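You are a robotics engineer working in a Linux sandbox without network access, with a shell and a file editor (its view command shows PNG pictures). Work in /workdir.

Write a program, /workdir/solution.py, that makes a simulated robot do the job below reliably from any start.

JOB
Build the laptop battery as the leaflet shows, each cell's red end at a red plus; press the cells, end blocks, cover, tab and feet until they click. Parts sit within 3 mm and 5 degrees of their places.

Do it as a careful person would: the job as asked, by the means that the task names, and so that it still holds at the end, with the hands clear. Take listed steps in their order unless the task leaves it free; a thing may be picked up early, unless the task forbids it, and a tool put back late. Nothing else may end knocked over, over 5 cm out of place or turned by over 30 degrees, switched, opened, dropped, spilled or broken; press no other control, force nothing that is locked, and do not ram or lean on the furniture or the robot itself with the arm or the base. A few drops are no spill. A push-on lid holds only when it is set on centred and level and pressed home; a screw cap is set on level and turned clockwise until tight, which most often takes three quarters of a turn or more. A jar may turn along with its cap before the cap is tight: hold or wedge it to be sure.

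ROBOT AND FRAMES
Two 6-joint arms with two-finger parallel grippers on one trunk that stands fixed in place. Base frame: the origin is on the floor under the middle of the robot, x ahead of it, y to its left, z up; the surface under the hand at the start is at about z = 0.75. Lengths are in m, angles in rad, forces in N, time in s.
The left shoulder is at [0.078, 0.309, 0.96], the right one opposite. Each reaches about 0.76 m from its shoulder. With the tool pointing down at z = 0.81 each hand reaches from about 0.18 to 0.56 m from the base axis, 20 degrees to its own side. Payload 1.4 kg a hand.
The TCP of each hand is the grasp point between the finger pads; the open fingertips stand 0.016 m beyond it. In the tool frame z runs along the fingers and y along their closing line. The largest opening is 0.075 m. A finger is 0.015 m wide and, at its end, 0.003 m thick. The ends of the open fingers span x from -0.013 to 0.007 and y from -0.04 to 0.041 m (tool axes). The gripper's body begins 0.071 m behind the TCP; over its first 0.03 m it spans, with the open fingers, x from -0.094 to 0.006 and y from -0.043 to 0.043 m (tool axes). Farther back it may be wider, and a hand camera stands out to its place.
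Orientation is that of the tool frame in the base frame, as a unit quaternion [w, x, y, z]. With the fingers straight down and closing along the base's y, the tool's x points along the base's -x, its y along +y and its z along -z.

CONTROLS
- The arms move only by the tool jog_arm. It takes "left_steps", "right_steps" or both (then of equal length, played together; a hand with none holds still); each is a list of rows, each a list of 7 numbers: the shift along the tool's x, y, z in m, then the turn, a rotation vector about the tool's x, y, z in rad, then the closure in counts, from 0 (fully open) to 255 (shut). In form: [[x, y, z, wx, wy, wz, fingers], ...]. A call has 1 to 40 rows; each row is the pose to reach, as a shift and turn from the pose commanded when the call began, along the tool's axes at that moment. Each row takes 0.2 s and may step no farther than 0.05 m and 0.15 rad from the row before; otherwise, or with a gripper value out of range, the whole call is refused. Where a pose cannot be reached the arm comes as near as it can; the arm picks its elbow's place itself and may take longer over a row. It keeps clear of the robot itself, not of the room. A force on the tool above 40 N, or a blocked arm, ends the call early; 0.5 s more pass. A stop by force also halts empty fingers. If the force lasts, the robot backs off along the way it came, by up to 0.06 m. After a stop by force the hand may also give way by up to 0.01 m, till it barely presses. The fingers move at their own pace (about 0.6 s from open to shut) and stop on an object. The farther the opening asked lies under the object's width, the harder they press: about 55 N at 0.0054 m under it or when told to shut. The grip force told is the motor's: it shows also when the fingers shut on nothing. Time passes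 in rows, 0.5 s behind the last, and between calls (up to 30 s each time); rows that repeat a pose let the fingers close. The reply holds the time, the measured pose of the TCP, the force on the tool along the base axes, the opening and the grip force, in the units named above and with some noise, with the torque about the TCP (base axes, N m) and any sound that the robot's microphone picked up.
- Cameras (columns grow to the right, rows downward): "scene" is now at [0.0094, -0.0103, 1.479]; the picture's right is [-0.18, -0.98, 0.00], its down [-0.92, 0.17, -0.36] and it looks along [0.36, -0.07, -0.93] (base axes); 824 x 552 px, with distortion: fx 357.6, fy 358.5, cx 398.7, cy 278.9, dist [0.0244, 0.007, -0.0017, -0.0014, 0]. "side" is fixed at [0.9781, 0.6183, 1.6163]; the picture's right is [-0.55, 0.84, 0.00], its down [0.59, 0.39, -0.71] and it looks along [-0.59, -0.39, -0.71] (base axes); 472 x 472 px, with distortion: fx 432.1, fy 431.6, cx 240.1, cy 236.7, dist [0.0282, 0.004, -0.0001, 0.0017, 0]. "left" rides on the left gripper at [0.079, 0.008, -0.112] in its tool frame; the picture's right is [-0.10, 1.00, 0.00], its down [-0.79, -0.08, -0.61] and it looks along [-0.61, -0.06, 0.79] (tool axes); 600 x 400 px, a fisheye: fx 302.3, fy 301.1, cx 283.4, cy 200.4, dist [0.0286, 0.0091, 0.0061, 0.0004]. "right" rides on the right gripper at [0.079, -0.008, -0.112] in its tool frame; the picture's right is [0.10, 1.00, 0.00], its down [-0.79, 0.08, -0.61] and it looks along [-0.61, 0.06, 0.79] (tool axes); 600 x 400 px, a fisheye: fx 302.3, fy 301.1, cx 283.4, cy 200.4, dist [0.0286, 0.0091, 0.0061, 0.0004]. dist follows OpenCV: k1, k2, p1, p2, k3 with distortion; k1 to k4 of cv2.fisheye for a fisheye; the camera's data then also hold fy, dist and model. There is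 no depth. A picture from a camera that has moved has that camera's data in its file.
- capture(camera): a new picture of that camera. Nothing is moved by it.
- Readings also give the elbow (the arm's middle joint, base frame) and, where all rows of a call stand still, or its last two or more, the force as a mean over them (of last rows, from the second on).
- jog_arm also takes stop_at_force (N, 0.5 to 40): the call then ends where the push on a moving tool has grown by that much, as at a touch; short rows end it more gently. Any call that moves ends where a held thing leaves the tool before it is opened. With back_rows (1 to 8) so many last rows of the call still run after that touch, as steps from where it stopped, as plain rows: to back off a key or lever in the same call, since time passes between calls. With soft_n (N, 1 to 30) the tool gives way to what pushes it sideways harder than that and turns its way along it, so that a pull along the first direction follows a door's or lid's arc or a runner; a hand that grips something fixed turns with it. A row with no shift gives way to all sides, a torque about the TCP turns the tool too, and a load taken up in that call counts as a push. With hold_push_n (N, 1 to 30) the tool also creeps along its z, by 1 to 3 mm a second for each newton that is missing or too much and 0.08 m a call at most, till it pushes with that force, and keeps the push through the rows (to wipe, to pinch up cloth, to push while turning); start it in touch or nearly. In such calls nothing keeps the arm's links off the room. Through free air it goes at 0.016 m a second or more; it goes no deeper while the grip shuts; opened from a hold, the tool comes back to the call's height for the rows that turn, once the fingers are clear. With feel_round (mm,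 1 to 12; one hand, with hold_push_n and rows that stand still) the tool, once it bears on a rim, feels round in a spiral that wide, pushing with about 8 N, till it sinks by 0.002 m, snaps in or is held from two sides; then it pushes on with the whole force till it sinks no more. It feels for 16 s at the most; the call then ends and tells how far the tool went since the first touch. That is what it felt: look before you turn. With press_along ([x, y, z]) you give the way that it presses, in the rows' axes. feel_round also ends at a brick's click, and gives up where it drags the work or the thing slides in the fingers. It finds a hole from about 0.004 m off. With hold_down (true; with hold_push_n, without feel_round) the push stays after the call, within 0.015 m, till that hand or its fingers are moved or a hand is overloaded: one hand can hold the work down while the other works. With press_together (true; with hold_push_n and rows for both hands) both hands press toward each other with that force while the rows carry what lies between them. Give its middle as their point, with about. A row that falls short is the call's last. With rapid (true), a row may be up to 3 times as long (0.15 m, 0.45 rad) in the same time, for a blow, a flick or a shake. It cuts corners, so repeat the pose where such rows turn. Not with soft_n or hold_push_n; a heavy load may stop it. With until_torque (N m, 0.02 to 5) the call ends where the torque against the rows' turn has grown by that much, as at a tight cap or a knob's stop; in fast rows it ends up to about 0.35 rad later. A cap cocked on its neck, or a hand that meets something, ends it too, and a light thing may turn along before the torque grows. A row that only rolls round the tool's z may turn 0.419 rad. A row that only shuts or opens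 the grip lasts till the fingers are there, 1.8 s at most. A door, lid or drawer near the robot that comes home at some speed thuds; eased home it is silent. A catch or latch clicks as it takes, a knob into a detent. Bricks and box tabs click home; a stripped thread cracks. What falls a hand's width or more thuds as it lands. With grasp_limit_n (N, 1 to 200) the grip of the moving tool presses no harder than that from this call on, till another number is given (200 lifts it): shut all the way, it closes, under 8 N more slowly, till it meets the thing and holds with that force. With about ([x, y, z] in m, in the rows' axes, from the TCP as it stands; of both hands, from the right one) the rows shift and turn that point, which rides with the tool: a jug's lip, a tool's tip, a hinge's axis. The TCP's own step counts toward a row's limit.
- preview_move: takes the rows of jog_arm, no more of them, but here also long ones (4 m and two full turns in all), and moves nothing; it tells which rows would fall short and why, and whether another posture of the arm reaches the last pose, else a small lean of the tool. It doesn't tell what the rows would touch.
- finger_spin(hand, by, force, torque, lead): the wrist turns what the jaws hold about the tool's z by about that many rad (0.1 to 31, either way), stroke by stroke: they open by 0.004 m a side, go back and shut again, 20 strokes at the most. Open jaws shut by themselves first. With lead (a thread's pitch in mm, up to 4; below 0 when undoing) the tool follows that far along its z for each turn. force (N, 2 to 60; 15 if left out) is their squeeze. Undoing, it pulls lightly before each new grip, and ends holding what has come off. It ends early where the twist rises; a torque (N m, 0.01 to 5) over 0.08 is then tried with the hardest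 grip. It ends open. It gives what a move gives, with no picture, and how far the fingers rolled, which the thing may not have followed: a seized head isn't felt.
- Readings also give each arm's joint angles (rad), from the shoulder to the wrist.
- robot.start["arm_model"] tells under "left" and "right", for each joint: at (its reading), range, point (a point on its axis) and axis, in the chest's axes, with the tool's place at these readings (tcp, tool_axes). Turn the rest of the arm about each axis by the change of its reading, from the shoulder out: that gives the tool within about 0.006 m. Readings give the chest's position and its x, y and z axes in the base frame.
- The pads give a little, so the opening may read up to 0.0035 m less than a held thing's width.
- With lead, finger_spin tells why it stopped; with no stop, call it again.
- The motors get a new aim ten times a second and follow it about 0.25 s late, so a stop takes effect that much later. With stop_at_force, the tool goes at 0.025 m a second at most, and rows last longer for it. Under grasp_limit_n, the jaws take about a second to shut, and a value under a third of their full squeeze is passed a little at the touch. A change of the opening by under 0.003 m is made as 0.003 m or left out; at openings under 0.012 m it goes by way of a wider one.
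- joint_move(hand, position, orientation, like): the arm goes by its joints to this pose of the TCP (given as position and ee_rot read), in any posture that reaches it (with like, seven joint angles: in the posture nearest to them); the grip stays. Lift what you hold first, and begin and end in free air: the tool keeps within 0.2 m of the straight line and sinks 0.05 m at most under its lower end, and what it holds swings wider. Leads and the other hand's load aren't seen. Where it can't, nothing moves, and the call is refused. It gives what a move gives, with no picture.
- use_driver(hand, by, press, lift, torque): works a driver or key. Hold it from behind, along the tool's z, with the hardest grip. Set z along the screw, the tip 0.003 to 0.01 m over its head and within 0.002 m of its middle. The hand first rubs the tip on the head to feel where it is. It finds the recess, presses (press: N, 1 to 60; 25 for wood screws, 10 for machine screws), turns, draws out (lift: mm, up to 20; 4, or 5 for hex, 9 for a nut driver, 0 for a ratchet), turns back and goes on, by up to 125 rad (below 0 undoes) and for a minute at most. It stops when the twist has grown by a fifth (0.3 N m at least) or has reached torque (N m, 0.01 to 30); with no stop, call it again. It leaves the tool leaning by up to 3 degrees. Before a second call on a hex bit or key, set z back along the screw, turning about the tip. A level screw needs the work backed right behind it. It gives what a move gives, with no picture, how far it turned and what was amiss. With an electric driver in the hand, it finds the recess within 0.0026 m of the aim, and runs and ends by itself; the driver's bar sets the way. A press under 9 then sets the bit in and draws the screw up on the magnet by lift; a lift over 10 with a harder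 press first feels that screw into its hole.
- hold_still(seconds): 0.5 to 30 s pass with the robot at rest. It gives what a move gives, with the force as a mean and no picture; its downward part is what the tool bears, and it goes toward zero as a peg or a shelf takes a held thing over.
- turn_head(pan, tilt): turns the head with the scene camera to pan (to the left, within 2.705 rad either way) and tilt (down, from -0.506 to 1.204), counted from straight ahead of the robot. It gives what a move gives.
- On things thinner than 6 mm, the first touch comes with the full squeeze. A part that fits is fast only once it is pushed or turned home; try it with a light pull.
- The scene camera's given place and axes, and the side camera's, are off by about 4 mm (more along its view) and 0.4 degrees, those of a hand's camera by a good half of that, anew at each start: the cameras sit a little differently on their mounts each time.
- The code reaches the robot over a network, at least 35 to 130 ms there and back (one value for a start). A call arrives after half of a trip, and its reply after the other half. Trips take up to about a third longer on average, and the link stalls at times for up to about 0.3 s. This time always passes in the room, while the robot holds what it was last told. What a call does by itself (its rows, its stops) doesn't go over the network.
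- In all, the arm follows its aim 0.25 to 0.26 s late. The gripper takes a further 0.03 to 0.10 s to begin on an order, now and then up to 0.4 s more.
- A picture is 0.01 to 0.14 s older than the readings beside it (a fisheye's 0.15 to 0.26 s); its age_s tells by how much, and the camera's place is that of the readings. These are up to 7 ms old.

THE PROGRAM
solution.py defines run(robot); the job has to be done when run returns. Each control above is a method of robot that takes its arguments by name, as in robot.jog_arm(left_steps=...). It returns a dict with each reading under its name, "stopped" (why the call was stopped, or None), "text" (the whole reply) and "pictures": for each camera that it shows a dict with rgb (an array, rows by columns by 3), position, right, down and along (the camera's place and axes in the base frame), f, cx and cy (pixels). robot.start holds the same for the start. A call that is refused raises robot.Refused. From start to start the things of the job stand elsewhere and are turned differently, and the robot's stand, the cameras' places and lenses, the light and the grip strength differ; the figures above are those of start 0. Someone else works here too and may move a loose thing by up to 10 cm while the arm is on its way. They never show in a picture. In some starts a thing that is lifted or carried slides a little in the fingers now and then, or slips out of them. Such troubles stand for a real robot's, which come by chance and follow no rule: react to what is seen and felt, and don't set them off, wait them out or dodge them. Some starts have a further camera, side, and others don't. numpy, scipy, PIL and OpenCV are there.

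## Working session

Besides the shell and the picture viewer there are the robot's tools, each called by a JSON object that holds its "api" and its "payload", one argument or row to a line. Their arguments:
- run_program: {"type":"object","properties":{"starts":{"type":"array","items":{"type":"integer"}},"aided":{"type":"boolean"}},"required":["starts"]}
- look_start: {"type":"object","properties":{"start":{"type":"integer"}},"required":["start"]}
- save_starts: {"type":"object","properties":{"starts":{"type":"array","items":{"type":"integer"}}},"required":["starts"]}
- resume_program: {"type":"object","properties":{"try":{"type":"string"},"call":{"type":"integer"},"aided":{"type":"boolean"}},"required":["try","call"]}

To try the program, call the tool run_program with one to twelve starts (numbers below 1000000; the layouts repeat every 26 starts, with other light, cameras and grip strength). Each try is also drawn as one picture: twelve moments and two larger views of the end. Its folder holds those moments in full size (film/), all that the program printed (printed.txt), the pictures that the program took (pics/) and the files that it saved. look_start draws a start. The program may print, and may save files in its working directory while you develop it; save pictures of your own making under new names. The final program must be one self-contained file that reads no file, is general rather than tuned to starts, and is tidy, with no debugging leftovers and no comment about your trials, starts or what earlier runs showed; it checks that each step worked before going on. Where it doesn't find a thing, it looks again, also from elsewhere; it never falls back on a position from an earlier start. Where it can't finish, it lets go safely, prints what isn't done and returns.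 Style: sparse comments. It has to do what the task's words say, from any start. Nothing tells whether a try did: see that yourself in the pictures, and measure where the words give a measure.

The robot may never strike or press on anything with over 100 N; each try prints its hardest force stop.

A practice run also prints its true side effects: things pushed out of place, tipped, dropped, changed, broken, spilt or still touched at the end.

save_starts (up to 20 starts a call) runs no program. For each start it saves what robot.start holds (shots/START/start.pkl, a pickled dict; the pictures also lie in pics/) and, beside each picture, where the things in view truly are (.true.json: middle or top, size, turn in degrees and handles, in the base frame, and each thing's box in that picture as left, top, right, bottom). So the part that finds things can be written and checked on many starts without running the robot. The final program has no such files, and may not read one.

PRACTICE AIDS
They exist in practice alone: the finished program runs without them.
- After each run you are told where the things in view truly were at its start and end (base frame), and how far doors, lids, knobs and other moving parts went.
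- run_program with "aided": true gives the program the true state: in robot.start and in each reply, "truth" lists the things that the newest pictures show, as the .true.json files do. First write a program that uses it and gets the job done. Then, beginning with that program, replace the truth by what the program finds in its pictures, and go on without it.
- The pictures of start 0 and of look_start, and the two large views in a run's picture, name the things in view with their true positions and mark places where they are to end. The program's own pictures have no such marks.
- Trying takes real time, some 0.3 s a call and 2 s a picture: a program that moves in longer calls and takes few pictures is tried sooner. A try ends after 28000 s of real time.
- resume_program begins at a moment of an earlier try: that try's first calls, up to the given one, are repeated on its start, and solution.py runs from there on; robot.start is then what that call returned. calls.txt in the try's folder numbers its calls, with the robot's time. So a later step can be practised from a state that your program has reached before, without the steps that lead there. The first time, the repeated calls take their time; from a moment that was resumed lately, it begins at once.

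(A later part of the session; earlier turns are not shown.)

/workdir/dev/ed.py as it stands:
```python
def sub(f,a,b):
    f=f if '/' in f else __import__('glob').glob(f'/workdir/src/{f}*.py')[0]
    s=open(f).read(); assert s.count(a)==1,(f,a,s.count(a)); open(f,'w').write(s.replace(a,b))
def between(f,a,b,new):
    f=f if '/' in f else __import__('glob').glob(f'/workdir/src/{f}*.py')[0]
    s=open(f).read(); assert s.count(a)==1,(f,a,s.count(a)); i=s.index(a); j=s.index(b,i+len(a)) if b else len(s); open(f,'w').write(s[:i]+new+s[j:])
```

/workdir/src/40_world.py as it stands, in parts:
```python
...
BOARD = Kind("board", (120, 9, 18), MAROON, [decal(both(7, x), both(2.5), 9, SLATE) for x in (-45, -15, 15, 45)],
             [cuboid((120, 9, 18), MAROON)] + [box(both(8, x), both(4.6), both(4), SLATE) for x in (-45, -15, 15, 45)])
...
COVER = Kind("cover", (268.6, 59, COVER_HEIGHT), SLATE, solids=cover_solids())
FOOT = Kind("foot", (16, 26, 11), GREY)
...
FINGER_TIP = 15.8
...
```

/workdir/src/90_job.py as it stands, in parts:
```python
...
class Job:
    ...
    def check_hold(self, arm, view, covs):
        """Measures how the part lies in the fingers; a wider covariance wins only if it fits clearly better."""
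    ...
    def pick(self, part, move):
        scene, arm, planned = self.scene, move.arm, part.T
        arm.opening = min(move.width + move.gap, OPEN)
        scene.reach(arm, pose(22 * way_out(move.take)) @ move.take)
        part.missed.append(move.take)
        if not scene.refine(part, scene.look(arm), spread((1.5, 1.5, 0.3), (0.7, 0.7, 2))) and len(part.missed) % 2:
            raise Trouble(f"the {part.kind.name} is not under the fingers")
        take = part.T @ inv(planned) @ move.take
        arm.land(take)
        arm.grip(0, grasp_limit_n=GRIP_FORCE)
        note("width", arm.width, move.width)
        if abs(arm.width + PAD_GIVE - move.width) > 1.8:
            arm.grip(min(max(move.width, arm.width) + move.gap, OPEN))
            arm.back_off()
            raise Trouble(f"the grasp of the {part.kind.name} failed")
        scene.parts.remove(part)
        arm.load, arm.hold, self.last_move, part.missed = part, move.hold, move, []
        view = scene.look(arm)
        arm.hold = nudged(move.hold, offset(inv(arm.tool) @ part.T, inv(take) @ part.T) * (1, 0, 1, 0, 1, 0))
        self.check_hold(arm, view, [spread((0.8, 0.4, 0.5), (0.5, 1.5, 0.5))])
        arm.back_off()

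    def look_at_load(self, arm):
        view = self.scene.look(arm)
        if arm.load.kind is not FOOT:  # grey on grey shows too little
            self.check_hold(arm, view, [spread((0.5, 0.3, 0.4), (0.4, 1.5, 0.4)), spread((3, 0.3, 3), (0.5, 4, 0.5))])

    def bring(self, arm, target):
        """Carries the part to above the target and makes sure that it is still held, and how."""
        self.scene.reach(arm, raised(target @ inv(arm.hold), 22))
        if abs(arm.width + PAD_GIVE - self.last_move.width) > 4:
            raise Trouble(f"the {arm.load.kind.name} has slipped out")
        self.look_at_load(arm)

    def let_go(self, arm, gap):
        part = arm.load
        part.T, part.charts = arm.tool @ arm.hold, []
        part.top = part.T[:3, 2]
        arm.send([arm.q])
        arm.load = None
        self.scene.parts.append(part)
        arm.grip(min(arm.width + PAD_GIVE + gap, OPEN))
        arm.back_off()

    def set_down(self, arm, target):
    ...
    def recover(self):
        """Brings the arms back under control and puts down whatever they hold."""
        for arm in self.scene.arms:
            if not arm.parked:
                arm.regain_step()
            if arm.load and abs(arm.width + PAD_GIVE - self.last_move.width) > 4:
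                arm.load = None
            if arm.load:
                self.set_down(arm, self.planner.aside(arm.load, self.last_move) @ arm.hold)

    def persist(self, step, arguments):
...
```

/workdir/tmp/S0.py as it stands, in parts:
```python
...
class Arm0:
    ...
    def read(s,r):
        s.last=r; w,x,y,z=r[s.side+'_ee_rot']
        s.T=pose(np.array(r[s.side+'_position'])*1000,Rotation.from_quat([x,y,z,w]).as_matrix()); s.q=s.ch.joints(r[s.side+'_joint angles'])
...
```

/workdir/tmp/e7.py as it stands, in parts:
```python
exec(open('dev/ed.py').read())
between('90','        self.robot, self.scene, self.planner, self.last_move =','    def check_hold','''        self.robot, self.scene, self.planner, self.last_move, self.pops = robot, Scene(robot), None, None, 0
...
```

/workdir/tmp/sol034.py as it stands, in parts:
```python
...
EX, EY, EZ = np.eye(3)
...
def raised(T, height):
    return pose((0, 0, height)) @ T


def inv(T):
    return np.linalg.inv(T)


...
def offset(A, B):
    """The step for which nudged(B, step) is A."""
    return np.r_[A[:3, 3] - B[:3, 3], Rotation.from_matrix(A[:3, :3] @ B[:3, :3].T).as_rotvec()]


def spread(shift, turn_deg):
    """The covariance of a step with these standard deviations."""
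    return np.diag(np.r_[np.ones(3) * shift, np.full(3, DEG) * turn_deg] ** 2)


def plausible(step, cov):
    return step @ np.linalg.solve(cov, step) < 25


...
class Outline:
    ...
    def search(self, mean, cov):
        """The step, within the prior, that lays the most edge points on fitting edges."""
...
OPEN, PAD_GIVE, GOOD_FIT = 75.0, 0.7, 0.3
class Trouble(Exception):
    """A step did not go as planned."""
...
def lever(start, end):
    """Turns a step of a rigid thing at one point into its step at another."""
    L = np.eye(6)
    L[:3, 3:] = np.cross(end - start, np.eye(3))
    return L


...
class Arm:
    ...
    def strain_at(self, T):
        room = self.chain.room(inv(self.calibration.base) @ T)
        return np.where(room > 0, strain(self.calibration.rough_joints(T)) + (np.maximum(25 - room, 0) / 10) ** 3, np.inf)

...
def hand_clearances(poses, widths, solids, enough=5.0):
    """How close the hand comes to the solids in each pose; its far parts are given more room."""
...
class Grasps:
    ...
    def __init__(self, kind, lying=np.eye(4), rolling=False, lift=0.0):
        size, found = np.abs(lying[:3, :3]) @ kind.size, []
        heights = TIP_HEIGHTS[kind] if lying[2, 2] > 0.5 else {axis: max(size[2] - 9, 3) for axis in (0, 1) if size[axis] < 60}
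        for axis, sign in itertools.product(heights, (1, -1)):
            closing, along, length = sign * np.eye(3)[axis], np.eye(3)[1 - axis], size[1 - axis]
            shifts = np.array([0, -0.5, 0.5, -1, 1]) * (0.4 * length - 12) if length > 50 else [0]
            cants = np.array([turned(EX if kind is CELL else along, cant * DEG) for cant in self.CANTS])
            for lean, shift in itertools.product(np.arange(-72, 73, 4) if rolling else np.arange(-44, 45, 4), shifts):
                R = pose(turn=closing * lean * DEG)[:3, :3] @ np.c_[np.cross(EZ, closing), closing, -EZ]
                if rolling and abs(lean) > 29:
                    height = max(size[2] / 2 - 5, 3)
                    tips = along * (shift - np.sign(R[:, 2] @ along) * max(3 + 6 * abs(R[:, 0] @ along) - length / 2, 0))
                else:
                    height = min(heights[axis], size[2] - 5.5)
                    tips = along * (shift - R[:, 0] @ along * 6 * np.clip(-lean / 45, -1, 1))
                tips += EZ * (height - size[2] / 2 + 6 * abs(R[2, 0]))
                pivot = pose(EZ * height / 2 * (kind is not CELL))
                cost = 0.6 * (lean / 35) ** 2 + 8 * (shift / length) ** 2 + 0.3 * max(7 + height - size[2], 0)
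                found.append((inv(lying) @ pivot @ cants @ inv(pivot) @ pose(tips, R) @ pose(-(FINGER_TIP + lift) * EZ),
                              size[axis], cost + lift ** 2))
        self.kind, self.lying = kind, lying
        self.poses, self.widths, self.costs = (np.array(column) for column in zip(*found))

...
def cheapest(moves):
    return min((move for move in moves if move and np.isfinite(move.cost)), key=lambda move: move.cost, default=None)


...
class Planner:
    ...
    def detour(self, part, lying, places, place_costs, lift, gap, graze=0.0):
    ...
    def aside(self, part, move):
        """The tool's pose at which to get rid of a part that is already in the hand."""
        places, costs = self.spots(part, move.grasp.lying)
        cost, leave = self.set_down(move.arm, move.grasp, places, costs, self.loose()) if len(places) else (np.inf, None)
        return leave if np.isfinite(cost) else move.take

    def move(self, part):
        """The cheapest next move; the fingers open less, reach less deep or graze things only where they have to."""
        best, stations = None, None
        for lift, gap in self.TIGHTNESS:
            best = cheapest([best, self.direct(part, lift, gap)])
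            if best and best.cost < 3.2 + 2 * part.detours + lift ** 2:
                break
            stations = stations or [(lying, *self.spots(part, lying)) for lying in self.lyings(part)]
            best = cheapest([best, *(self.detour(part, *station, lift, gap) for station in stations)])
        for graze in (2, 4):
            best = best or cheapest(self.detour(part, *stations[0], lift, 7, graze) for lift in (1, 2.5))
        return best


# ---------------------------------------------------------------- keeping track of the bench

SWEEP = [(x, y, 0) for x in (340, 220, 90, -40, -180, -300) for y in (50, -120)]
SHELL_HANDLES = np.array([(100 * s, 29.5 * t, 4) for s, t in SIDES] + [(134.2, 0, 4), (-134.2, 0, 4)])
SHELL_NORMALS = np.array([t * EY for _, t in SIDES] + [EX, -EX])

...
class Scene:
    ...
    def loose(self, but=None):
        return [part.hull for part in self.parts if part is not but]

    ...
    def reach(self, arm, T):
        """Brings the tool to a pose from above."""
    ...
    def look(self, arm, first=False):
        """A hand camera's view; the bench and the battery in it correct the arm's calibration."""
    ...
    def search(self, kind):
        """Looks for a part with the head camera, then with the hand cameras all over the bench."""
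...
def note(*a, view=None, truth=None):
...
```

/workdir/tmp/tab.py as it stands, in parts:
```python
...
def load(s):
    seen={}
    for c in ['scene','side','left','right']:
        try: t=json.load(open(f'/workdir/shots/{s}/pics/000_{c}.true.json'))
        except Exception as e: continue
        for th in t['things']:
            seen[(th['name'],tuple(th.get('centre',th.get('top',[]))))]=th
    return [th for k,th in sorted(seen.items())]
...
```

View /workdir/tmp/o1.png

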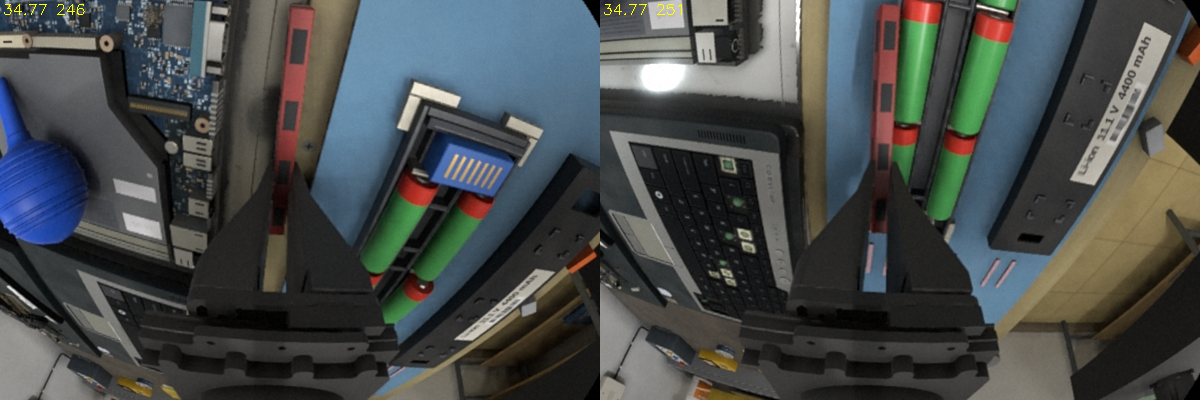

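```bash
cd /workdir && cat > tmp/h1.py <<'E'
import glob,re,collections,numpy as np
S=collections.defaultdict(list)
for f in sorted(glob.glob('runs/03[1-9]_*/dbg.txt')):
    seat=None; by=collections.defaultdict(list)
    for l in open(f):
        a=l.split()
        if a[1]=='=====': seat=a[-1] if not a[-1].isdigit() else 'cell'
        if a[1]=='hold': by[(int(a[0]),seat)].append((float(a[2].split('/')[0]),re.search(r'\[(.*)\]',l).group(1)))
    for (n,seat),v in by.items():
        if len(v)==2:
            S[seat].append((v[0][0],v[1][0]))
            if v[1][0]>v[0][0]+0.08 or v[0][0]<0.25: print(f[5:16],n,seat,v)
for k,v in S.items():
    v=np.array(v); print(k,len(v),np.percentile(v[:,0],[2,10,50,90]))
E
python3 tmp/h1.py; grep -n "def plausible" -A4 src/*.py; grep -n "def spread" -A4 src/*.py
```

```text
031_start32 333 block [(0.24, '0.2 0.0 0.1 -0.0 0.6 -0.1'), (0.24, '0.4 0.0 -0.1 -0.0 0.8 -0.1')]
031_start32 344 block [(0.18, '1.0 0.0 0.2 0.0 -4.4 0.1'), (0.2, '2.7 -0.1 -2.8 0.0 -5.4 0.2')]
031_start32 349 block [(0.23, '-0.1 0.0 0.1 0.1 -0.4 0.1'), (0.24, '-1.7 0.1 3.0 0.0 0.1 0.0')]
031_start32 352 block [(0.24, '0.0 0.0 -0.0 0.0 -0.6 0.1'), (0.26, '-2.0 -0.0 1.3 -0.0 5.4 -0.0')]
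031_start32 357 block [(0.23, '-0.1 -0.0 0.1 0.0 -0.2 -0.0'), (0.24, '-1.6 0.0 3.2 -0.1 1.4 -0.1')]
031_start32 360 block [(0.23, '0.1 -0.0 0.1 -0.0 -0.1 0.1'), (0.24, '-1.4 0.0 3.1 0.0 1.1 -0.2')]
031_start32 373 block [(0.23, '-0.1 -0.0 0.1 0.1 0.0 -0.1'), (0.24, '-1.6 0.1 2.7 0.1 -0.3 -0.2')]
031_start32 376 block [(0.23, '0.1 -0.0 0.1 0.0 0.5 -0.0'), (0.24, '-1.3 0.0 2.7 0.0 0.8 -0.1')]
031_start32 383 block [(0.24, '0.1 -0.0 0.1 -0.0 0.5 0.0'), (0.25, '-1.4 0.0 2.5 0.0 0.1 -0.2')]
031_start32 388 block [(0.23, '-0.1 -0.0 0.1 0.1 -0.2 0.0'), (0.28, '-2.6 0.0 1.7 0.0 4.4 -0.0')]
031_start32 399 block [(0.24, '0.0 -0.1 0.1 -0.0 0.3 -0.0'), (0.25, '-1.1 -0.1 2.0 -0.0 0.0 -0.2')]
031_start32 404 block [(0.19, '-0.3 -0.0 -0.1 -0.0 -1.5 -0.0'), (0.19, '-3.6 -0.0 0.3 -0.1 -1.8 0.2')]
031_start32 429 block [(0.23, '0.1 0.1 0.1 0.0 -0.5 0.0'), (0.24, '0.0 0.1 0.2 0.1 -0.5 0.1')]
031_start32 626 block [(0.24, '0.3 0.0 0.1 -0.0 0.8 0.0'), (0.21, '1.4 -0.0 0.6 0.0 -3.8 -0.1')]
031_start32 629 block [(0.24, '-0.1 0.1 -0.1 0.0 -0.6 0.1'), (0.24, '0.1 0.0 -0.4 0.0 -0.6 0.2')]
031_start32 634 block [(0.24, '0.1 -0.0 0.1 0.0 0.6 -0.0'), (0.22, '0.7 -0.0 1.5 0.1 -4.2 -0.0')]
031_start32 637 block [(0.19, '0.9 0.1 0.2 0.0 -5.3 0.1'), (0.21, '2.3 0.0 -2.2 0.0 -5.8 0.3')]
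031_start32 642 block [(0.21, '-0.1 -0.1 0.1 0.0 -0.4 -0.1'), (0.23, '-1.6 -0.0 2.8 -0.1 0.1 -0.2')]
031_start32 645 block [(0.24, '-0.0 0.2 -0.1 0.0 -0.9 0.2'), (0.26, '-2.2 0.1 1.4 -0.0 4.9 0.1')]
031_start32 650 block [(0.23, '-0.0 -0.1 0.1 -0.0 0.2 -0.1'), (0.25, '-1.6 -0.1 2.8 -0.1 0.2 -0.3')]
031_start32 653 block [(0.24, '-0.0 0.0 -0.0 -0.0 -0.6 0.0'), (0.24, '-0.7 0.0 0.9 -0.0 -1.3 -0.1')]
031_start32 658 block [(0.24, '-0.1 -0.0 0.1 -0.0 -0.5 -0.2'), (0.26, '-1.0 0.0 2.2 -0.1 1.1 -0.3')]
031_start32 661 block [(0.23, '-0.2 0.0 -0.1 0.0 0.0 0.0'), (0.23, '1.1 -0.2 -5.4 -0.1 -7.6 -0.1')]
031_start32 669 block [(0.22, '-0.0 -0.0 0.0 -0.0 0.1 -0.1'), (0.23, '-1.3 0.0 2.2 -0.0 0.1 -0.2')]
031_start32 677 block [(0.23, '-0.1 -0.0 0.0 -0.0 -0.5 -0.1'), (0.24, '-1.4 0.0 2.4 -0.0 0.0 -0.3')]
031_start32 685 block [(0.23, '-0.0 0.0 0.0 -0.0 0.1 -0.0'), (0.24, '-1.1 0.0 2.0 0.0 0.3 -0.2')]
031_start32 693 block [(0.24, '-0.1 -0.0 0.0 -0.0 -0.6 -0.1'), (0.24, '-0.9 -0.0 1.0 -0.0 -1.5 -0.1')]
031_start32 698 block [(0.2, '-0.3 -0.0 -0.1 0.0 -1.4 0.1'), (0.21, '-1.9 -0.0 1.3 0.1 -4.8 0.1')]
031_start32 820 block [(0.22, '-0.1 0.0 -0.1 0.0 -0.5 0.1'), (0.2, '2.2 -0.0 -1.7 0.1 -5.4 0.1')]
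031_start32 828 block [(0.21, '-0.1 0.0 -0.1 0.0 -0.6 -0.0'), (0.21, '0.4 0.0 -1.0 -0.0 -0.4 0.0')]
031_start32 844 block [(0.2, '-0.1 -0.0 -0.1 0.0 -0.3 0.0'), (0.21, '0.2 -0.1 -0.5 0.0 -0.3 -0.0')]
031_start32 852 block [(0.24, '0.1 -0.0 0.0 0.0 0.4 0.0'), (0.23, '0.6 0.0 -0.6 -0.0 0.7 0.1')]
031_start32 860 block [(0.21, '-0.2 0.0 -0.1 0.0 -0.7 0.1'), (0.21, '0.2 -0.0 -0.7 -0.0 -0.7 0.1')]
031_start32 868 block [(0.22, '-0.0 -0.0 -0.0 0.0 -0.0 -0.0'), (0.21, '0.2 -0.0 -0.4 0.0 0.1 -0.0')]
031_start32 876 block [(0.22, '-0.1 0.0 -0.0 0.0 -0.3 0.1'), (0.21, '0.1 0.0 -0.4 0.0 -0.3 0.1')]
031_start32 884 block [(0.21, '-0.1 0.0 -0.1 0.0 -0.5 0.0'), (0.21, '0.4 0.0 -0.8 0.0 -0.4 0.0')]
031_start32 889 block [(0.2, '-0.2 -0.0 0.0 0.0 -0.5 -0.1'), (0.19, '-1.1 -0.1 -0.7 0.0 -5.0 0.1')]
031_start35 349 tab [(0.47, '-0.0 0.0 0.0 -0.0 -0.1 0.0'), (0.56, '-1.5 0.1 3.1 -0.1 0.0 0.0')]
034_start68 209 cell [(0.22, '-0.1 -0.0 -0.1 0.0 0.5 0.1'), (0.24, '0.4 0.1 -1.1 0.0 1.4 0.2')]
034_start77 251 board [(0.21, '-0.5 -2.1 0.1 -0.8 1.7 -2.1'), (0.34, '-0.6 -1.1 13.9 -0.1 -14.2 -2.2')]
034_start78 321 cover [(0.67, '0.9 -0.1 2.4 0.4 0.1 0.2'), (0.8, '0.5 0.0 3.6 0.1 -0.2 0.2')]
034_start80 91 block [(0.19, '0.1 0.2 -0.0 0.0 -0.0 -0.1'), (0.2, '0.9 0.0 -1.3 -0.0 -0.0 -0.3')]
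034_start80 212 cell [(0.24, '-0.2 0.2 -0.1 0.0 0.5 0.2'), (0.24, '0.4 0.2 -0.5 0.0 0.2 0.2')]
034_start80 239 cell [(0.24, '0.1 0.1 0.0 -0.0 0.3 0.0'), (0.27, '0.4 0.2 -0.5 -0.0 0.6 0.0')]
034_start81 172 cell [(0.47, '0.2 -0.2 -0.0 -0.0 -0.2 -0.1'), (0.55, '1.8 0.1 -2.4 0.0 1.3 0.1')]
034_start86 283 board [(0.24, '0.2 0.3 0.1 0.4 1.2 0.5'), (0.27, '-1.4 0.4 2.6 0.5 0.8 0.7')]
034_start86 331 cover [(0.26, '-0.0 0.0 0.0 0.1 0.0 -0.1'), (0.69, '-9.5 0.1 8.4 -0.2 0.2 0.1')]
034_start90 257 cell [(0.38, '0.3 -0.3 -0.1 -0.0 -0.4 -0.1'), (0.49, '2.5 0.1 -3.3 0.0 1.3 0.1')]
034_start90 298 cell [(0.34, '0.1 -0.2 -0.1 -0.1 -0.3 -0.1'), (0.43, '4.9 0.1 -4.5 -0.0 -2.8 -0.0')]
034_start93 86 block [(0.22, '-0.0 0.0 0.0 0.0 0.3 0.0'), (0.23, '2.8 0.1 -2.6 0.1 -3.4 0.4')]
034_start93 247 cell [(0.24, '0.1 0.0 -0.1 0.0 -0.2 0.1'), (0.25, '1.7 0.1 -2.4 0.1 0.9 0.2')]
gauge 117 [0.3732 0.426  0.55   0.674 ]
block 286 [0.2  0.24 0.38 0.8 ]
cover 36 [0.435 0.555 0.75  0.8  ]
tab 66 [0.35  0.37  0.45  0.575]
cell 167 [0.2432 0.3    0.44   0.624 ]
board 23 [0.2232 0.346  0.53   0.654 ]
cutout 27 [0.3368 0.412  0.51   0.598 ]
src/10_math.py:71:def plausible(step, cov):
src/10_math.py-72-    return step @ np.linalg.solve(cov, step) < 25
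src/10_math.py:66:def spread(shift, turn_deg):
src/10_math.py-67-    """The covariance of a step with these standard deviations."""
src/10_math.py-68-    return np.diag(np.r_[np.ones(3) * shift, np.full(3, DEG) * turn_deg] ** 2)
src/10_math.py-69-
src/10_math.py-70-
```

```bash
cd /workdir && cat > tmp/e1.py <<'E'
exec(open('dev/ed.py').read())
between('90','    def look_at_load(self, arm):','    def let_go(', '''    def look_at_load(self, arm):
        """The part may lie as believed or have slid, and a long one may have swung round the fingertips."""
        view, kind, swing = self.scene.look(arm), arm.load.kind, lever(FINGER_TIP * EZ, arm.hold[:3, 3])
        covs = [spread((0.5, 0.3, 0.4), (0.4, 1.5, 0.4)), spread((3, 0.3, 3), (0.5, 4, 0.5))]
        if kind is not FOOT:  # grey on grey shows too little
            self.check_hold(arm, view, covs + [swing @ spread((4, 0.6, 4), (1, 10, 1)) @ swing.T] * (kind in (BOARD, COVER)))

    def bring(self, arm, target):
        """Carries the part to above the target and makes sure that it is still held, and how."""
        for _ in range(3):
            hold = arm.hold
            self.scene.reach(arm, raised(target @ inv(hold), 22))
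            if abs(arm.width + PAD_GIVE - self.last_move.width) > 4:
                raise Trouble(f"the {arm.load.kind.name} has slipped out")
            self.look_at_load(arm)
            if plausible(offset(arm.hold, hold), spread(1.2, 1.2)):
                return

''')
sub('90','''                self.set_down(arm, self.planner.aside(arm.load, self.last_move) @ arm.hold)
''','''                T = self.planner.aside(arm.load, self.last_move)
                level = T @ self.last_move.hold
                self.set_down(arm, level if np.isfinite(arm.strain_at(level @ inv(arm.hold))) else T @ arm.hold)
''')
sub('70','8 * (shift / length) ** 2','20 * (shift / length) ** 2')
E
python3 tmp/e1.py; cat src/40_world.py | sed -n 1,182p
```

```text
# ---------------------------------------------------------------- the bench and the kit

MAT, BROWN, WOOD, PINK = (98, 128, 154), (90, 65, 35), (150, 135, 100), (175, 145, 150)
DARK, SLATE, GREY, METAL, CREAM = (42, 42, 42), (70, 70, 73), (156, 155, 158), (150, 145, 135), (228, 222, 212)
RED, MAROON, ORANGE, YELLOW = (195, 60, 52), (156, 68, 66), (224, 113, 66), (232, 198, 70)
GREEN, BLUE, GOLD = (88, 168, 96), (70, 110, 180), (135, 130, 140)
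MAT_HEIGHT, TABLE, FLOOR = 760.0, -10.0, 3.0
MAT_X, MAT_Y, TABLE_RIGHT, TABLE_FRONT = (-320.0, 320.0), (-145.0, 65.0), 417.6, -184.7
OUTWARD, MAT_EDGES = np.array([-EX, EX, -EY, EY]), np.abs([*MAT_X, *MAT_Y])
SHELL_HALF = np.array([134.2, 29.5])
BAYS = [(x, y) for y in (17.3, -17.3) for x in (-69.0, 0.0, 69.0)]
RAILS = list(itertools.product((-182.3, -278.45), (-97.8, -39.9, 18)))
COVER_HEIGHT, COVER_RAISE = 13.15, 10.8
CLIPS = [(-82.3, 0.0, 8.8, 13.75), (82.3, 0.0, 8.8, 13.75), (0.0, 13.1, 13.8, 7.7)]
SIDES = list(itertools.product((1, -1), repeat=2))


def decal(x, y, z, colour):
    return box(x, y, (z, z + 0.1), colour)


def bench_solids():
    on_mat = pose((0, np.mean(MAT_Y), 0))
    solids = [box((-900, TABLE_RIGHT), (TABLE_FRONT, 600), (-40, TABLE), WOOD)]
    solids += [rounded_box(320, 105, z, 1.5, colour).moved(on_mat) for z, colour in (((TABLE, -0.5), BROWN), ((-0.5, 0), MAT))]
    for s, t in SIDES:
        solids += [box((s * 135.7, s * 141), (t * 13.9, t * 36.2), (0, 5.9), CREAM),
                   box((s * 118.7, s * 135.7), (t * 31, t * 36.2), (0, 5.9), CREAM)]
    for (x, y), s in itertools.product(RAILS, (-8.1, 8.1)):
        solids.append(box(both(22, x), both(1.85, y + s), (0, 2.45), PINK))
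    return solids


LEAFLET = Solid([(-350, -24, TABLE), (-418, 175, TABLE), (-800, -185, TABLE), (-860, 30, TABLE),
                 (-400, 110, 260), (-425, 175, 260), (-840, -40, 260), (-860, 30, 260)], None)
LAPTOPS = [box((-410, -48), (93, 600), (TABLE, 22)), box((-60, 335), (98, 600), (TABLE, 18)), box((10, 140), (190, 600), (0, 90))]
PAPER = box((-70, TABLE_RIGHT), (77, 600), (-20, TABLE + 0.2))
CLUTTER = LAPTOPS + [LEAFLET, PAPER]
PLATFORM = box((-75, 156), both(410), (860, 895))


def shell_solids():
    solids = [box(both(134.2), both(29.5), (0, FLOOR), SLATE)]
    for s in (1, -1):
        solids += [box(both(134.2), (s * 26.8, s * 29.5), (FLOOR, 10.5), SLATE),
                   box((s * 130.7, s * 134.2), both(26.8), (FLOOR, 10.5), SLATE),
                   box((s * 125.9, s * 130.8), both(26.5), (FLOOR, 14), SLATE),
                   box(both(103.5), (s * 5.1, s * 7.75), (FLOOR, 10.9), SLATE),
                   box(both(1.45, s * 103.5), both(7.9), (FLOOR, 10.9), SLATE),
                   box((-124.1, -106.5), (s * 15.5, s * 18.2), (FLOOR, 10.3), SLATE),
                   box((106.5, 124.1), (s * 18.5, s * 21.2), (FLOOR, 10.3), SLATE)]
        solids += [box(both(1.45, x), (s * 7.9, s * 23.4), (FLOOR, 13), METAL) for x in (-103.5, -34.5, 34.5, 103.5)]
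    solids += [box(both(1.55, x), both(5.1), (FLOOR, 10.9), SLATE) for x in (-92.15, 32.1, 50.85, 85.15)]
    for x, y in BAYS:
        solids += [decal(both(5.1, x + 24), both(1.3, y), FLOOR, RED), decal(both(1.3, x + 24), both(5.1, y), FLOOR, RED),
                   decal(both(5.1, x - 24), both(1.3, y), FLOOR, CREAM)]
    return solids


def cover_solids():
    top = COVER_HEIGHT / 2
    solids = [box(x, both(29.5), both(top), SLATE) for x in ((-134.3, -120.3), (-111.2, 107.95), (123.6, 134.3))]
    solids.append(decal(both(55.4), (-25.2, -2.75), top, CREAM))
    for s in (1, -1):
        solids += [box((-120.3, -111.2), (s * 10.65, s * 29.5), both(top), SLATE),
                   box((107.95, 123.6), (s * 14.8, s * 29.5), both(top), SLATE)]
    for (s, t), (x, y, a, b) in itertools.product(SIDES, CLIPS):
        solids += [box((x + s * a, x + s * (a + 1.6)), (y + t * (b - 3.75), y + t * (b + 1.6)), (top, top + 1.9), (75, 75, 82)),
                   box((x + s * (a - 3.75), x + s * a), (y + t * b, y + t * (b + 1.6)), (top, top + 1.9), (75, 75, 82))]
    return solids


def cuboid(size, colour=None):
    return box(*(both(side / 2) for side in size), colour)


class Kind:
    """What one sort of part looks like, in a frame at its middle that is the work frame's once it is seated.

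    Its marks tell its top from its underside.
    """

    def __init__(self, name, size, colour, marks=(), solids=None):
        self.name, self.size, self.colour, self.marks = name, np.array(size, float), np.array(colour, float), list(marks)
        self.hull = rod(both(size[0] / 2), size[1] / 2, colour) if name == "cell" else cuboid(size, colour)
        self.solids = self.marks + (solids or [self.hull])
        self.sample_skin(400)

    def sample_skin(self, count):
        """Spreads points over the surface, each with its normal, colour and area."""
        sides = np.vstack([np.eye(3), -np.eye(3)])
        areas = np.tile(self.size.prod() / self.size, 2)
        outward = np.repeat(sides, np.round(count * areas / areas.sum()).astype(int), 0)
        scatter = np.outer(np.arange(len(outward)), (0.8191725, 0.6710436, 0.5497005)) % 1 - 0.5
        starts = np.where(outward == 0, scatter * self.size, outward * (self.size / 2 + 2))
        hits = [cast(self.solids, start, -side[None]) for start, side in zip(starts, outward)]
        depth, index = np.array([hit[0][0] for hit in hits]), np.array([hit[2][0] for hit in hits])
        starts, outward, depth, index = (values[index >= 0] for values in (starts, outward, depth, index))
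        self.points = starts - depth[:, None] * outward
        self.normals = self.hull.normals[np.argmax(self.points @ self.hull.normals.T + self.hull.offsets, 1)]
        self.colours = np.array([self.solids[i].colour for i in index], np.float32)
        self.marked = index < len(self.marks)
        self.areas = areas.sum() / count / np.abs(self.normals).sum(1)


CELL = Kind("cell", (65, 18, 18), GREEN, solids=[rod((-32.5, 22.5), 9, GREEN), rod((22.5, 32.5), 9, RED)])
GAUGE = Kind("gauge", (20, 30, 15), CREAM, [decal(both(3), both(1.5, y), 7.5, GREEN) for y in (-7.5, -2.5, 2.5, 7.5)])
BLOCK = Kind("block", (20, 36, 15), BLUE, [decal(both(6), both(1, 4 * k), 7.5, GOLD) for k in range(-3, 4)])
BOARD = Kind("board", (120, 9, 18), MAROON, [decal(both(7, x), both(2.5), 9, SLATE) for x in (-45, -15, 15, 45)],
             [cuboid((120, 9, 18), MAROON)] + [box(both(8, x), both(4.6), both(4), SLATE) for x in (-45, -15, 15, 45)])
CUTOUT = Kind("cutout", (30, 9, 18), YELLOW, [box(both(4), both(4.6), (3, 9.1), METAL)],
              [cuboid((30, 9, 18), YELLOW), box(both(4), both(4.6), both(3), METAL)])
COVER = Kind("cover", (268.6, 59, COVER_HEIGHT), SLATE, solids=cover_solids())
FOOT = Kind("foot", (16, 26, 11), GREY)
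TAB = Kind("tab", (26, 14, 10), ORANGE)

FINGER_TIP = 15.8
FINGER_RINGS = [[(5.8, 0.1, 15.5), (5.8, 2.75, 15.5), (-6.2, 0.1, 16.1), (-6.2, 2.75, 16.1)],
                [(5.8, 0.1, -10.7), (5.8, 7.35, -10.7), (-26.8, 0.45, -10.7), (-26.8, 7.35, -10.7)],
                [(5.8, 4.0, -53.0), (5.8, 24.8, -53.0), (-59.1, 1.3, -53.0), (-59.1, 24.8, -53.0)]]
FINGERS = {s: [Solid(np.array(a + b) * (1, s, 1), DARK) for a, b in zip(FINGER_RINGS, FINGER_RINGS[1:])] for s in (1, -1)}


def finger_solids(width):
    return [solid.moved(pose((0, s * width / 2, 0))) for s in (1, -1) for solid in FINGERS[s]]


def hand_solids(width):
    """Fingers, gripper body, finger rail, motor, and camera."""
    return finger_solids(width) + [box((-94, 7), both(max(45, width / 2 + 26)), (-100, -68)), box((-94, -85), both(32), (-68, -57)),
                                   box((-76, -12), both(32), (-200, -100)), box((58, 104), both(27), (-142, -98))]


def hand_points():
    """Points along the edges of the shut hand, and the side to which each moves as it opens."""
    points, sides = [], []
    for solid, side, pitch in zip(hand_solids(0), (1, 1, -1, -1, 0, 0, 0, 0), (3.5, 18, 3.5, 18, 14, 20, 60, 16)):
        for a, b in solid.corners[solid.edges[solid.sharp, :2]]:
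            line = np.linspace(a, b, 2 + int(norm(b - a) / pitch))
            points, sides = points + list(line), sides + [side] * len(line)
    points, first = np.unique(points, axis=0, return_index=True)
    return points, np.array(sides)[first]


HAND_POINTS, HAND_SIDES = hand_points()


def hand_outline(width):
    return HAND_POINTS + np.multiply.outer(width, HAND_SIDES / 2)[..., None] * EY


class Body:
    """Something rigid on the bench: its pose T and the covariance of that pose."""

    def __init__(self, model, T, cov):
        self.model, self.T, self.cov = model, T, cov

    @property
    def solids(self):
        return moved(self.model, self.T)


class Part(Body):
    """A loose part, with the close-up charts that show it where it now lies and the grasps that have missed it there.

    Its top is presumed to face up or, if it has toppled off the mat, away from the mat.
    """

    def __init__(self, kind, T):
        super().__init__(kind.solids, T, None)
        self.kind, self.charts, self.sure, self.detours, self.missed = kind, [], False, 0, []
        self.top, self.presses = EZ + 0.6 * OUTWARD[np.argmax(OUTWARD @ self.place - MAT_EDGES)], 0

    @property
    def place(self):
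        return self.T[:3, 3]

    @property
    def hull(self):
        return self.kind.hull.moved(self.T)
```

```bash
cd /workdir && cat > tmp/e2.py <<'E'
exec(open('dev/ed.py').read())
sub('70','''            best = best or cheapest(self.detour(part, *stations[0], lift, 7, graze) for lift in (1, 2.5))
        return best
''','''            best = best or cheapest(self.detour(part, *stations[0], lift, 7, graze) for lift in (1, 2.5))
        return best

    def opening(self, part, move):
        """The fingers land a little off, so they open farther wherever that brings them close to nothing."""
        widths = np.minimum(move.width + move.gap + np.array([0, 3, 6]), OPEN)
        room = hand_clearances(np.array([raised(move.take, 2.5)] * 3), widths, self.fixed + self.loose(part))
        return np.max(widths[room > 4.9], initial=widths[0])
''')
sub('90','''        arm.opening = min(move.width + move.gap, OPEN)
        scene.reach''','''        arm.opening = self.planner.opening(part, move)
        scene.reach''')
sub('90','note("width", arm.width, move.width)','note("width", arm.width, move.width, self.planner.opening(part, move) - move.width)')
E
python3 tmp/e2.py; cat tmp/p2.py; cat src/55_find.py
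```

```text
__name__='x'; exec(open('/workdir/tmp/p1.py').read())
for s in eval(sys.argv[1]):
    parts,arms=layout(s); S=Scene(R0(s)); S.arms=arms; S.parts=parts=[Part(p.kind,p.T) for p in parts]; o=''; t=time.time()
    for seat in SEATS:
        k=seat.kind; cand=[p for p in parts if p.kind is k]
        p=min(cand,key=Planner(S,seat).ease)
        for n in range(5):
            m=Planner(S,seat).move(p)
            if m is None: o+=f' [{seat.name} NONE]'; break
            for A in arms: A.parked=A is not m.arm
            if m.final:
                if m.cost>2.5: o+=f' {seat.name}({m.arm.side[0]} {m.cost:.1f} g{m.gap:.0f})'
                break
            tg=m.leave@m.hold; p.detours+=1
            o+=f' {seat.name}>({m.arm.side[0]} {m.cost:.1f} g{m.gap:.0f} L{leanof(m.take):.0f}/{leanof(m.leave):.0f} t{leanof(-tg):.0f} @{tg[0,3]:.0f},{tg[1,3]:.0f})'
            a=np.abs(tg[2,:3]).argmax(); z=tg[:3,a]*np.sign(tg[2,a]); p.T=pose((*tg[:2,3],k.size[a]/2),pose(turn=unit(np.cross(z,EZ))*np.arccos(min(1,z[2])))[:3,:3]@tg[:3,:3])
        parts.remove(p)
        S.battery.model=S.battery.model+moved(k.solids,seat.T)
    print(s,f'{time.time()-t:.0f}s',o,flush=True)
# ---------------------------------------------------------------- finding the parts

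GLARE, EDGE_WORTH = 50.0, 4.0


def find_mat(view):
    """The work frame in the base frame, roughly, from the mat's blue rectangle."""
    grid = np.stack([*np.meshgrid(np.arange(-750, 750, 5), np.arange(-450, 450, 5)), np.zeros((180, 300))], -1)
    found = []
    for yaw in np.arange(-135, -44, 2) * DEG:
        frame = pose((500, 0, MAT_HEIGHT), EZ * yaw)
        rgb, seen = view.sample(view.project(apply(frame, grid)))
        blue = np.clip((rgb[..., 2] - rgb[..., 0]) / (rgb.mean(2) + 40), 0, 0.25) * seen
        inner, outer = (cv2.boxFilter(blue, -1, size, normalize=False) for size in ((129, 43), (141, 55)))
        score = 2 * inner - outer
        found.append((score.max(), frame @ pose(grid.reshape(-1, 3)[score.argmax()] - EY * np.mean(MAT_Y))))
    return max(found, key=lambda item: item[0])[1]


def mismatch(tones, expected, light_slack, fading=0.0):
    """How unlike the expected tones are; gloss and blur may fade a colour by the given share."""
    miss, hue = (tones - expected) * np.float32([1 / light_slack, 10, 18]), expected * np.float32([0, 10, 18]) * fading
    strength = np.sum(hue ** 2, -1)
    colour_miss = np.sum(miss[..., 1:] ** 2, -1) - np.sum(miss * hue, -1) ** 2 / (1 + 1.07 * strength)
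    return np.log1p((miss[..., 0] ** 2 + colour_miss / (1 + 0.07 * strength)) / 2)


def creases(rgb):
    """The structure tensor (xx, xy, yy), scaled to about one on the crest of each clear edge."""
    gx, gy = (cv2.Sobel(rgb, -1, *order, scale=1 / 8) for order in ((1, 0), (0, 1)))
    tensor = np.stack([np.mean(product, 2) for product in (gx * gx, 2 * gx * gy, gy * gy)], -1)
    crest = cv2.dilate(tensor[..., 0] + tensor[..., 2], np.ones((5, 5), np.uint8))
    return tensor / (crest + (0.5 + 0.02 * rgb.mean(2)) ** 2)[..., None]


def on_bench(points):
    """Whether a part can lie there: on the table and not among the laptops or under the leaflet."""
    flat = points.reshape(-1, 3) * (1, 1, 0)
    free = np.min([solid.distance(flat) for solid in CLUTTER], 0) > 3
    return (free & (flat[:, 0] < TABLE_RIGHT) & (flat[:, 1] > TABLE_FRONT) & (flat[:, 1] < 185)).reshape(points.shape[:-1])


def resting(size, R, xy, tipped):
    """Poses of a box, turned by R and put down at xy: on the mat, on the table, or tipped over the mat's edge."""
    half = np.abs(R) @ size / 2
    beyond = xy @ OUTWARD[:, :2].T - MAT_EDGES
    out, beyond = OUTWARD[beyond.argmax(1)], beyond.max(1)
    reach = np.sum(np.abs(out) * half, 1)
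    angle = np.arcsin(-TABLE / np.maximum(beyond + reach, -TABLE))
    stable = (beyond + half[:, 2] * np.tan(angle) > -1) & (half[:, 2] * np.tan(angle) < reach + 1) & (beyond < reach)
    corners = (np.array([*itertools.product(MAT_X, MAT_Y)]) - xy[:, None]) @ R[:, :2]
    apart = np.any(np.maximum(corners.min(1), -corners.max(1)) > size / 2 - 2, 1)
    tipped = stable & ~apart & (tipped | ((beyond > 1) & (beyond < reach - 2)))
    tip = Rotation.from_rotvec(np.cross(EZ, out) * (angle * tipped)[:, None])
    arm = beyond[:, None] * out + half * EZ
    T = np.tile(np.eye(4), (len(R), 1, 1))
    T[:, :3, :3] = tip.as_matrix() @ R
    T[:, :3, 3] = np.c_[xy, TABLE * (~tipped & (beyond > 1))] - beyond[:, None] * out + tip.apply(arm)
    return T


class Chart:
    """A picture laid out on the mat's plane, with how unlike the bare bench each millimetre of it looks."""
    GRID = np.stack([*np.meshgrid(np.arange(-440, 450), np.arange(-215, 215)), np.zeros((430, 890))], -1)
    ORIGIN = GRID[0, 0, :2]
    ON_MAT = np.all(GRID @ OUTWARD.T < MAT_EDGES, -1)
    BEHIND = GRID[:, 0, 1] > MAT_Y[1] - 2

    def __init__(self, view):
        self.view, self.eye, self.close, self.familiar = view, view.eye.copy(), view.eye[2] < 400, []
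        rgb, self.seen = view.sample(view.project(self.GRID))
        sample = rgb[self.seen & self.ON_MAT & (rgb[..., 2] > 1.2 * rgb[..., 0])]
        if len(sample) > 300:
            rgb *= MAT / np.median(sample, 0)
        self.tones, self.creases = tone(rgb), creases(rgb)
        self.strange = np.minimum(*(mismatch(self.tones, tone(np.float32(colour)), 0.6) for colour in (MAT, WOOD)))
        self.even_light(self.seen & (self.strange < 0.6))
        rows = self.tones[self.BEHIND]
        usual = ndimage.median_filter(rows[:, ::5], size=(1, 21, 1)).repeat(5, 1)
        usual = np.clip(usual, np.float32([0, -0.6, -0.03]), np.float32([9, 0.55, 0.16]))
        self.strange[self.BEHIND] = np.minimum(self.strange[self.BEHIND], mismatch(rows, usual, 0.25))
        self.strange, self.clear = np.minimum(self.strange, 2.3), self.seen

    def even_light(self, bare):
        excess = (self.tones[..., 0] - tone(np.float32(MAT))[0]) * bare
        self.tones[..., 0] -= cv2.blur(excess, (121, 121)) / (cv2.blur(np.float32(bare), (121, 121)) + 0.02)

    def pixels(self, points):
        sight = points - self.eye
        return self.eye[:2] - self.ORIGIN + sight[..., :2] * (self.eye[2] / np.maximum(-sight[..., 2:], 1))

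    def explain(self, solids):
        """Lets what looks like these solids count as familiar."""
        self.familiar, corners = solids, self.pixels(np.vstack([solid.corners for solid in solids]))
        (left, top), (right, bottom) = np.int32(np.maximum([corners.min(0) - 3, corners.max(0) + 4], 0))
        grid, tones, strange = (values[top:bottom, left:right] for values in (self.GRID, self.tones, self.strange))
        expected = tone(np.float32(cast(solids, self.eye, unit(grid.reshape(-1, 3) - self.eye))[1].reshape(grid.shape)))
        for shift in itertools.product((-2, 0, 2), repeat=2):
            np.fmin(strange, mismatch(tones, np.roll(expected, shift, (0, 1)), 0.3, 0.3), out=strange)

    def leave_out(self, solids):
        clear = np.uint8(self.seen)
        for solid in solids:
            cv2.fillConvexPoly(clear, cv2.convexHull(np.int32(self.pixels(solid.corners).round())), 0)
        self.clear = cv2.erode(clear, np.ones((5, 5), np.uint8), borderValue=0) > 0

    def spots(self, kind):
        """The places with the most of the kind's colour."""
        looks = tone(np.float32([0.8 * kind.colour, 0.9 * kind.colour + GLARE]))
        unlike = np.minimum(*(mismatch(self.tones[::2, ::2], look, 0.3, 0.3) for look in looks))
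        gain = np.clip(self.strange[::2, ::2] - unlike, -0.1, 2) * self.clear[::2, ::2]
        gain = cv2.GaussianBlur(gain, (0, 0), np.sqrt(kind.size[0] * kind.size[1]) / 8)
        peaks = (gain > 0.05) & (gain == ndimage.maximum_filter(gain, 13))
        places = self.GRID[::2, ::2][peaks][np.argsort(-gain[peaks])]
        places += (self.eye - places) * 5 / self.eye[2]
        return list(places[on_bench(places)])

    def cells(self, points):
        """The index into the chart of where the points show."""
        return tuple(np.int32(np.clip(self.pixels(points).round(), 0, np.array(self.seen.shape[::-1]) - 1)).T[::-1])

    def marking(self, kind, T):
        """How clearly the kind's marks show where the pose puts them, from 0 to 1, and the area that tells."""
        points, normals = apply(T, kind.points), kind.normals @ T[:3, :3].T
        area = np.maximum(normals @ unit(self.eye - T[:3, 3]) - 0.2, 0) * kind.areas * self.seen[self.cells(points)]
        plain, marked = (area > 0) & ~kind.marked, (area > 0) & kind.marked
        if not marked.any() or not plain.any():
            return 0.0, 0.0
        bare = tone(kind.colour * shade(normals))
        odd = self.tones[self.cells(points)] - bare
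        alike = plain & (np.max(normals @ normals[marked].T, 1) > 0.9)
        odd, expected = (odd - np.median(odd[alike if alike.any() else plain], 0))[marked], (tone(kind.colours * shade(normals)) - bare)[marked]
        return np.average(np.sum(odd * expected, 1) / np.sum(expected ** 2, 1), weights=area[marked]), area[marked].sum()

    def colour_evidence(self, kind, poses, visible=True):
        """For each pose, how much of the area that the part would cover looks like it, and that area."""
        R, shifts = poses[:, :3, :3].transpose(0, 2, 1), poses[:, None, :3, 3]
        normals, sight = kind.normals @ R, unit(self.eye - shifts)
        area = np.sum(normals * sight, -1) * kind.areas * visible / (1 - shifts[..., 2] / self.eye[2]) ** 2
        glare = GLARE * np.sum(normals * unit(sight - self.view.T[:3, 2]), -1, keepdims=True) ** 16
        trial, point = np.nonzero(area > 0)
        at = self.cells((kind.points @ R + shifts)[trial, point])
        expected = tone(np.float32(0.95 * kind.colours[point] * shade(normals[trial, point]) + glare[trial, point]))
        gain = np.clip(self.strange[at] - mismatch(self.tones[at], expected, 0.2, 0.3), -2, 2.5) / 2
        area = area[trial, point] * self.clear[at]
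        return np.bincount(trial, gain * area, len(poses)), np.bincount(trial, area, len(poses))

    def evidence(self, kind, poses, visible=True):
        score, area = self.colour_evidence(kind, poses, visible)
        return score + (self.edge_evidence(kind.hull, poses) if self.close and kind is not CELL else 0), area

    def shows(self, kind, T, visible=True):
        (colour,), (area,) = self.colour_evidence(kind, T[None], visible)
        area = max(area, np.sum(kind.areas * visible) / 20 + kind.areas.sum() / 20)
        return colour > 0.1 * area and self.evidence(kind, T[None], visible)[0][0] > 0.3 * area

    def edge_evidence(self, hull, poses):
        R, shifts = poses[:, :3, :3], poses[:, None, :3, 3]
        facing = ((self.eye - shifts) @ R)[:, 0] @ hull.normals.T + hull.offsets
        trial, edge = np.nonzero(facing[:, hull.edges[:, 2:]].max(2) > 0.08 * norm(self.eye - shifts))
        ends = self.pixels(hull.corners @ R.transpose(0, 2, 1) + shifts)[trial[:, None], hull.edges[edge, :2]]
        along = ends[:, 1] - ends[:, 0]
        pixels = np.float32(ends[:, :1] + np.linspace(0.07, 0.93, 8)[:, None] * along[:, None])
        x, y = unit(along).T
        response = np.sum(cv2.remap(self.creases, pixels, None, cv2.INTER_LINEAR) * np.c_[y * y, -x * y, x * x][:, None], 2)
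        clear = cv2.remap(np.uint8(self.clear), pixels, None, cv2.INTER_NEAREST)
        return np.bincount(trial, EDGE_WORTH * norm(along) * np.mean((response - 0.25) * clear, 1), len(poses))


def search_resting(kind, charts, place, face, tipped):
    """The best pose at rest near the place with that axis upright, by annealing."""
    rng, count = np.random.default_rng(0), 300
    lying = pose(turn=np.cross(np.eye(3)[face], EZ) * np.pi / 2)[:3, :3]
    scale = np.array([kind.size.max() / 6 + 2] * 2 + [0.6])
    state = np.c_[place[:2] + scale[:2] * rng.standard_normal((count, 2)), rng.uniform(0, 2 * np.pi, count)]
    for heat in np.geomspace(0.6, 0.02, 12):
        poses = resting(kind.size, Rotation.from_rotvec(state[:, 2:] * EZ).as_matrix() @ lying, state[:, :2], tipped)
        score, area = np.mean([chart.evidence(kind, poses) for chart in charts], 0)
        order = np.argsort(-score - 1e5 * on_bench(poses[:, :3, 3]))
        fresh = state[order[rng.integers(16, size=110)]] + heat * scale * rng.standard_normal((110, 3))
        fresh[:25, 2] += np.pi
        state = np.r_[state[order[:10]], fresh]
    return Fit(poses[order[0]], None, score[order[0]], area[order[0]] + 1)


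def relief(solids):
    """How high the solids stand over each millimetre of a chart."""
    heights = np.full(Chart.ON_MAT.shape, TABLE, np.float32)
    for solid in sorted(solids, key=lambda solid: solid.corners[:, 2].max()):
        cv2.fillConvexPoly(heights, cv2.convexHull(np.int32((solid.corners[:, :2] - Chart.ORIGIN).round())), solid.corners[:, 2].max())
    return cv2.erode(heights, np.ones((3, 3), np.uint8))


def search_propped(kind, charts, start, heights):
    """The best pose near the start for a part that lies on other things. Each guess sinks onto them along the line of sight."""
    rng, poses = np.random.default_rng(0), start[None]
    for heat in np.geomspace(1, 0.03, 18):
        steps = heat * rng.standard_normal((120, 6)) * (7, 7, 0, 0.35, 0.35, 0.35) * rng.uniform(0.2, 1, (120, 1))
        poses = np.array([*poses, *(nudged(poses[rng.integers(len(poses))], step) for step in steps)])
        sight = poses[:, :3, 3] - charts[-1].eye
        for way in (sight / sight[:, 2:], EZ):
            points = np.vstack([kind.points, kind.hull.corners]) @ poses[:, :3, :3].transpose(0, 2, 1) + poses[:, None, :3, 3]
            gaps = points[..., 2] - cv2.remap(heights, np.float32(points[..., :2] - Chart.ORIGIN), None, cv2.INTER_NEAREST, borderValue=TABLE)
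            poses[:, :3, 3] -= way * gaps.min(1, keepdims=True)
        score, area = np.mean([chart.evidence(kind, poses) for chart in charts], 0)
        order = np.argsort(area * (poses[:, 2, 3] - poses[:, 2, 3].min()) / 100 - score)[:12]
        poses = poses[order]
    return Fit(poses[0], None, score[order[0]], area[order[0]] + 1)


def ways_to_lie(kind, charts, place):
    faces = [2] if kind in (CELL, COVER) else [2, np.argmin(kind.size[:2])]
    at_edge = abs(np.max(place @ OUTWARD.T - MAT_EDGES)) < kind.size.max() / 2
    return [search_resting(kind, charts, place, face, tipped) for face in faces for tipped in {False, at_edge}]


def locate(kind, charts, place):
    return max(ways_to_lie(kind, charts, place), key=lambda fit: fit.score)


def claim(kind, chart, place):
    """The pose of a part that shows at the place: on the bench, or on a familiar thing in the line of sight."""
    fit, sight = locate(kind, [chart], place), unit(place - chart.eye)
    depth = cast(chart.familiar, chart.eye, sight[None])[0][0]
    if np.isinf(depth):
        return fit
    return search_propped(kind, [chart], pose(chart.eye + depth * sight, fit.T[:3, :3]), relief(chart.familiar))


def right_way_up(part, T):
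    """The pose or its flip: whichever the marks bear out, else the one whose top faces as presumed."""
    def marking(T):
        strength, area = np.array([chart.marking(part.kind, T) for chart in part.charts] + [(0.15 + 0.01 * T[:3, 2] @ part.top, 1.0)]).T
        return np.average(strength, weights=area)
    return max((T, T @ turned(EX, np.pi)), key=marking)


def find_parts(chart, wanted, known, doubted):
    """(kind, pose) of as many of the wanted kinds as show; of two claims on a place the stronger wins."""
    wanted, found = list(wanted), []
    for least in (0.5,) if chart.close else (0.45, 0.3, 0.15, 0.02):
        chart.leave_out(known + [kind.hull.moved(T) for kind, T in found])
        claims = [(kind, claim(kind, chart, place)) for kind in dict.fromkeys(wanted)
                  if not (kind is FOOT and GAUGE in wanted and least > 0.2)
                  for place in [p for p in chart.spots(kind) if not doubted(kind, p)][:wanted.count(kind) + 1 + (least < 0.2)]]
        for kind, fit in sorted(claims, key=lambda item: -item[1].score):
            taken = clearance(apply(fit.T, 0.6 * kind.points), [other.hull.moved(T) for other, T in found]) < 0
            if kind in wanted and not taken and fit.score > least * max(fit.count, kind.areas.sum() / 5):
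                wanted.remove(kind)
                found.append((kind, fit.T))
    return found
```

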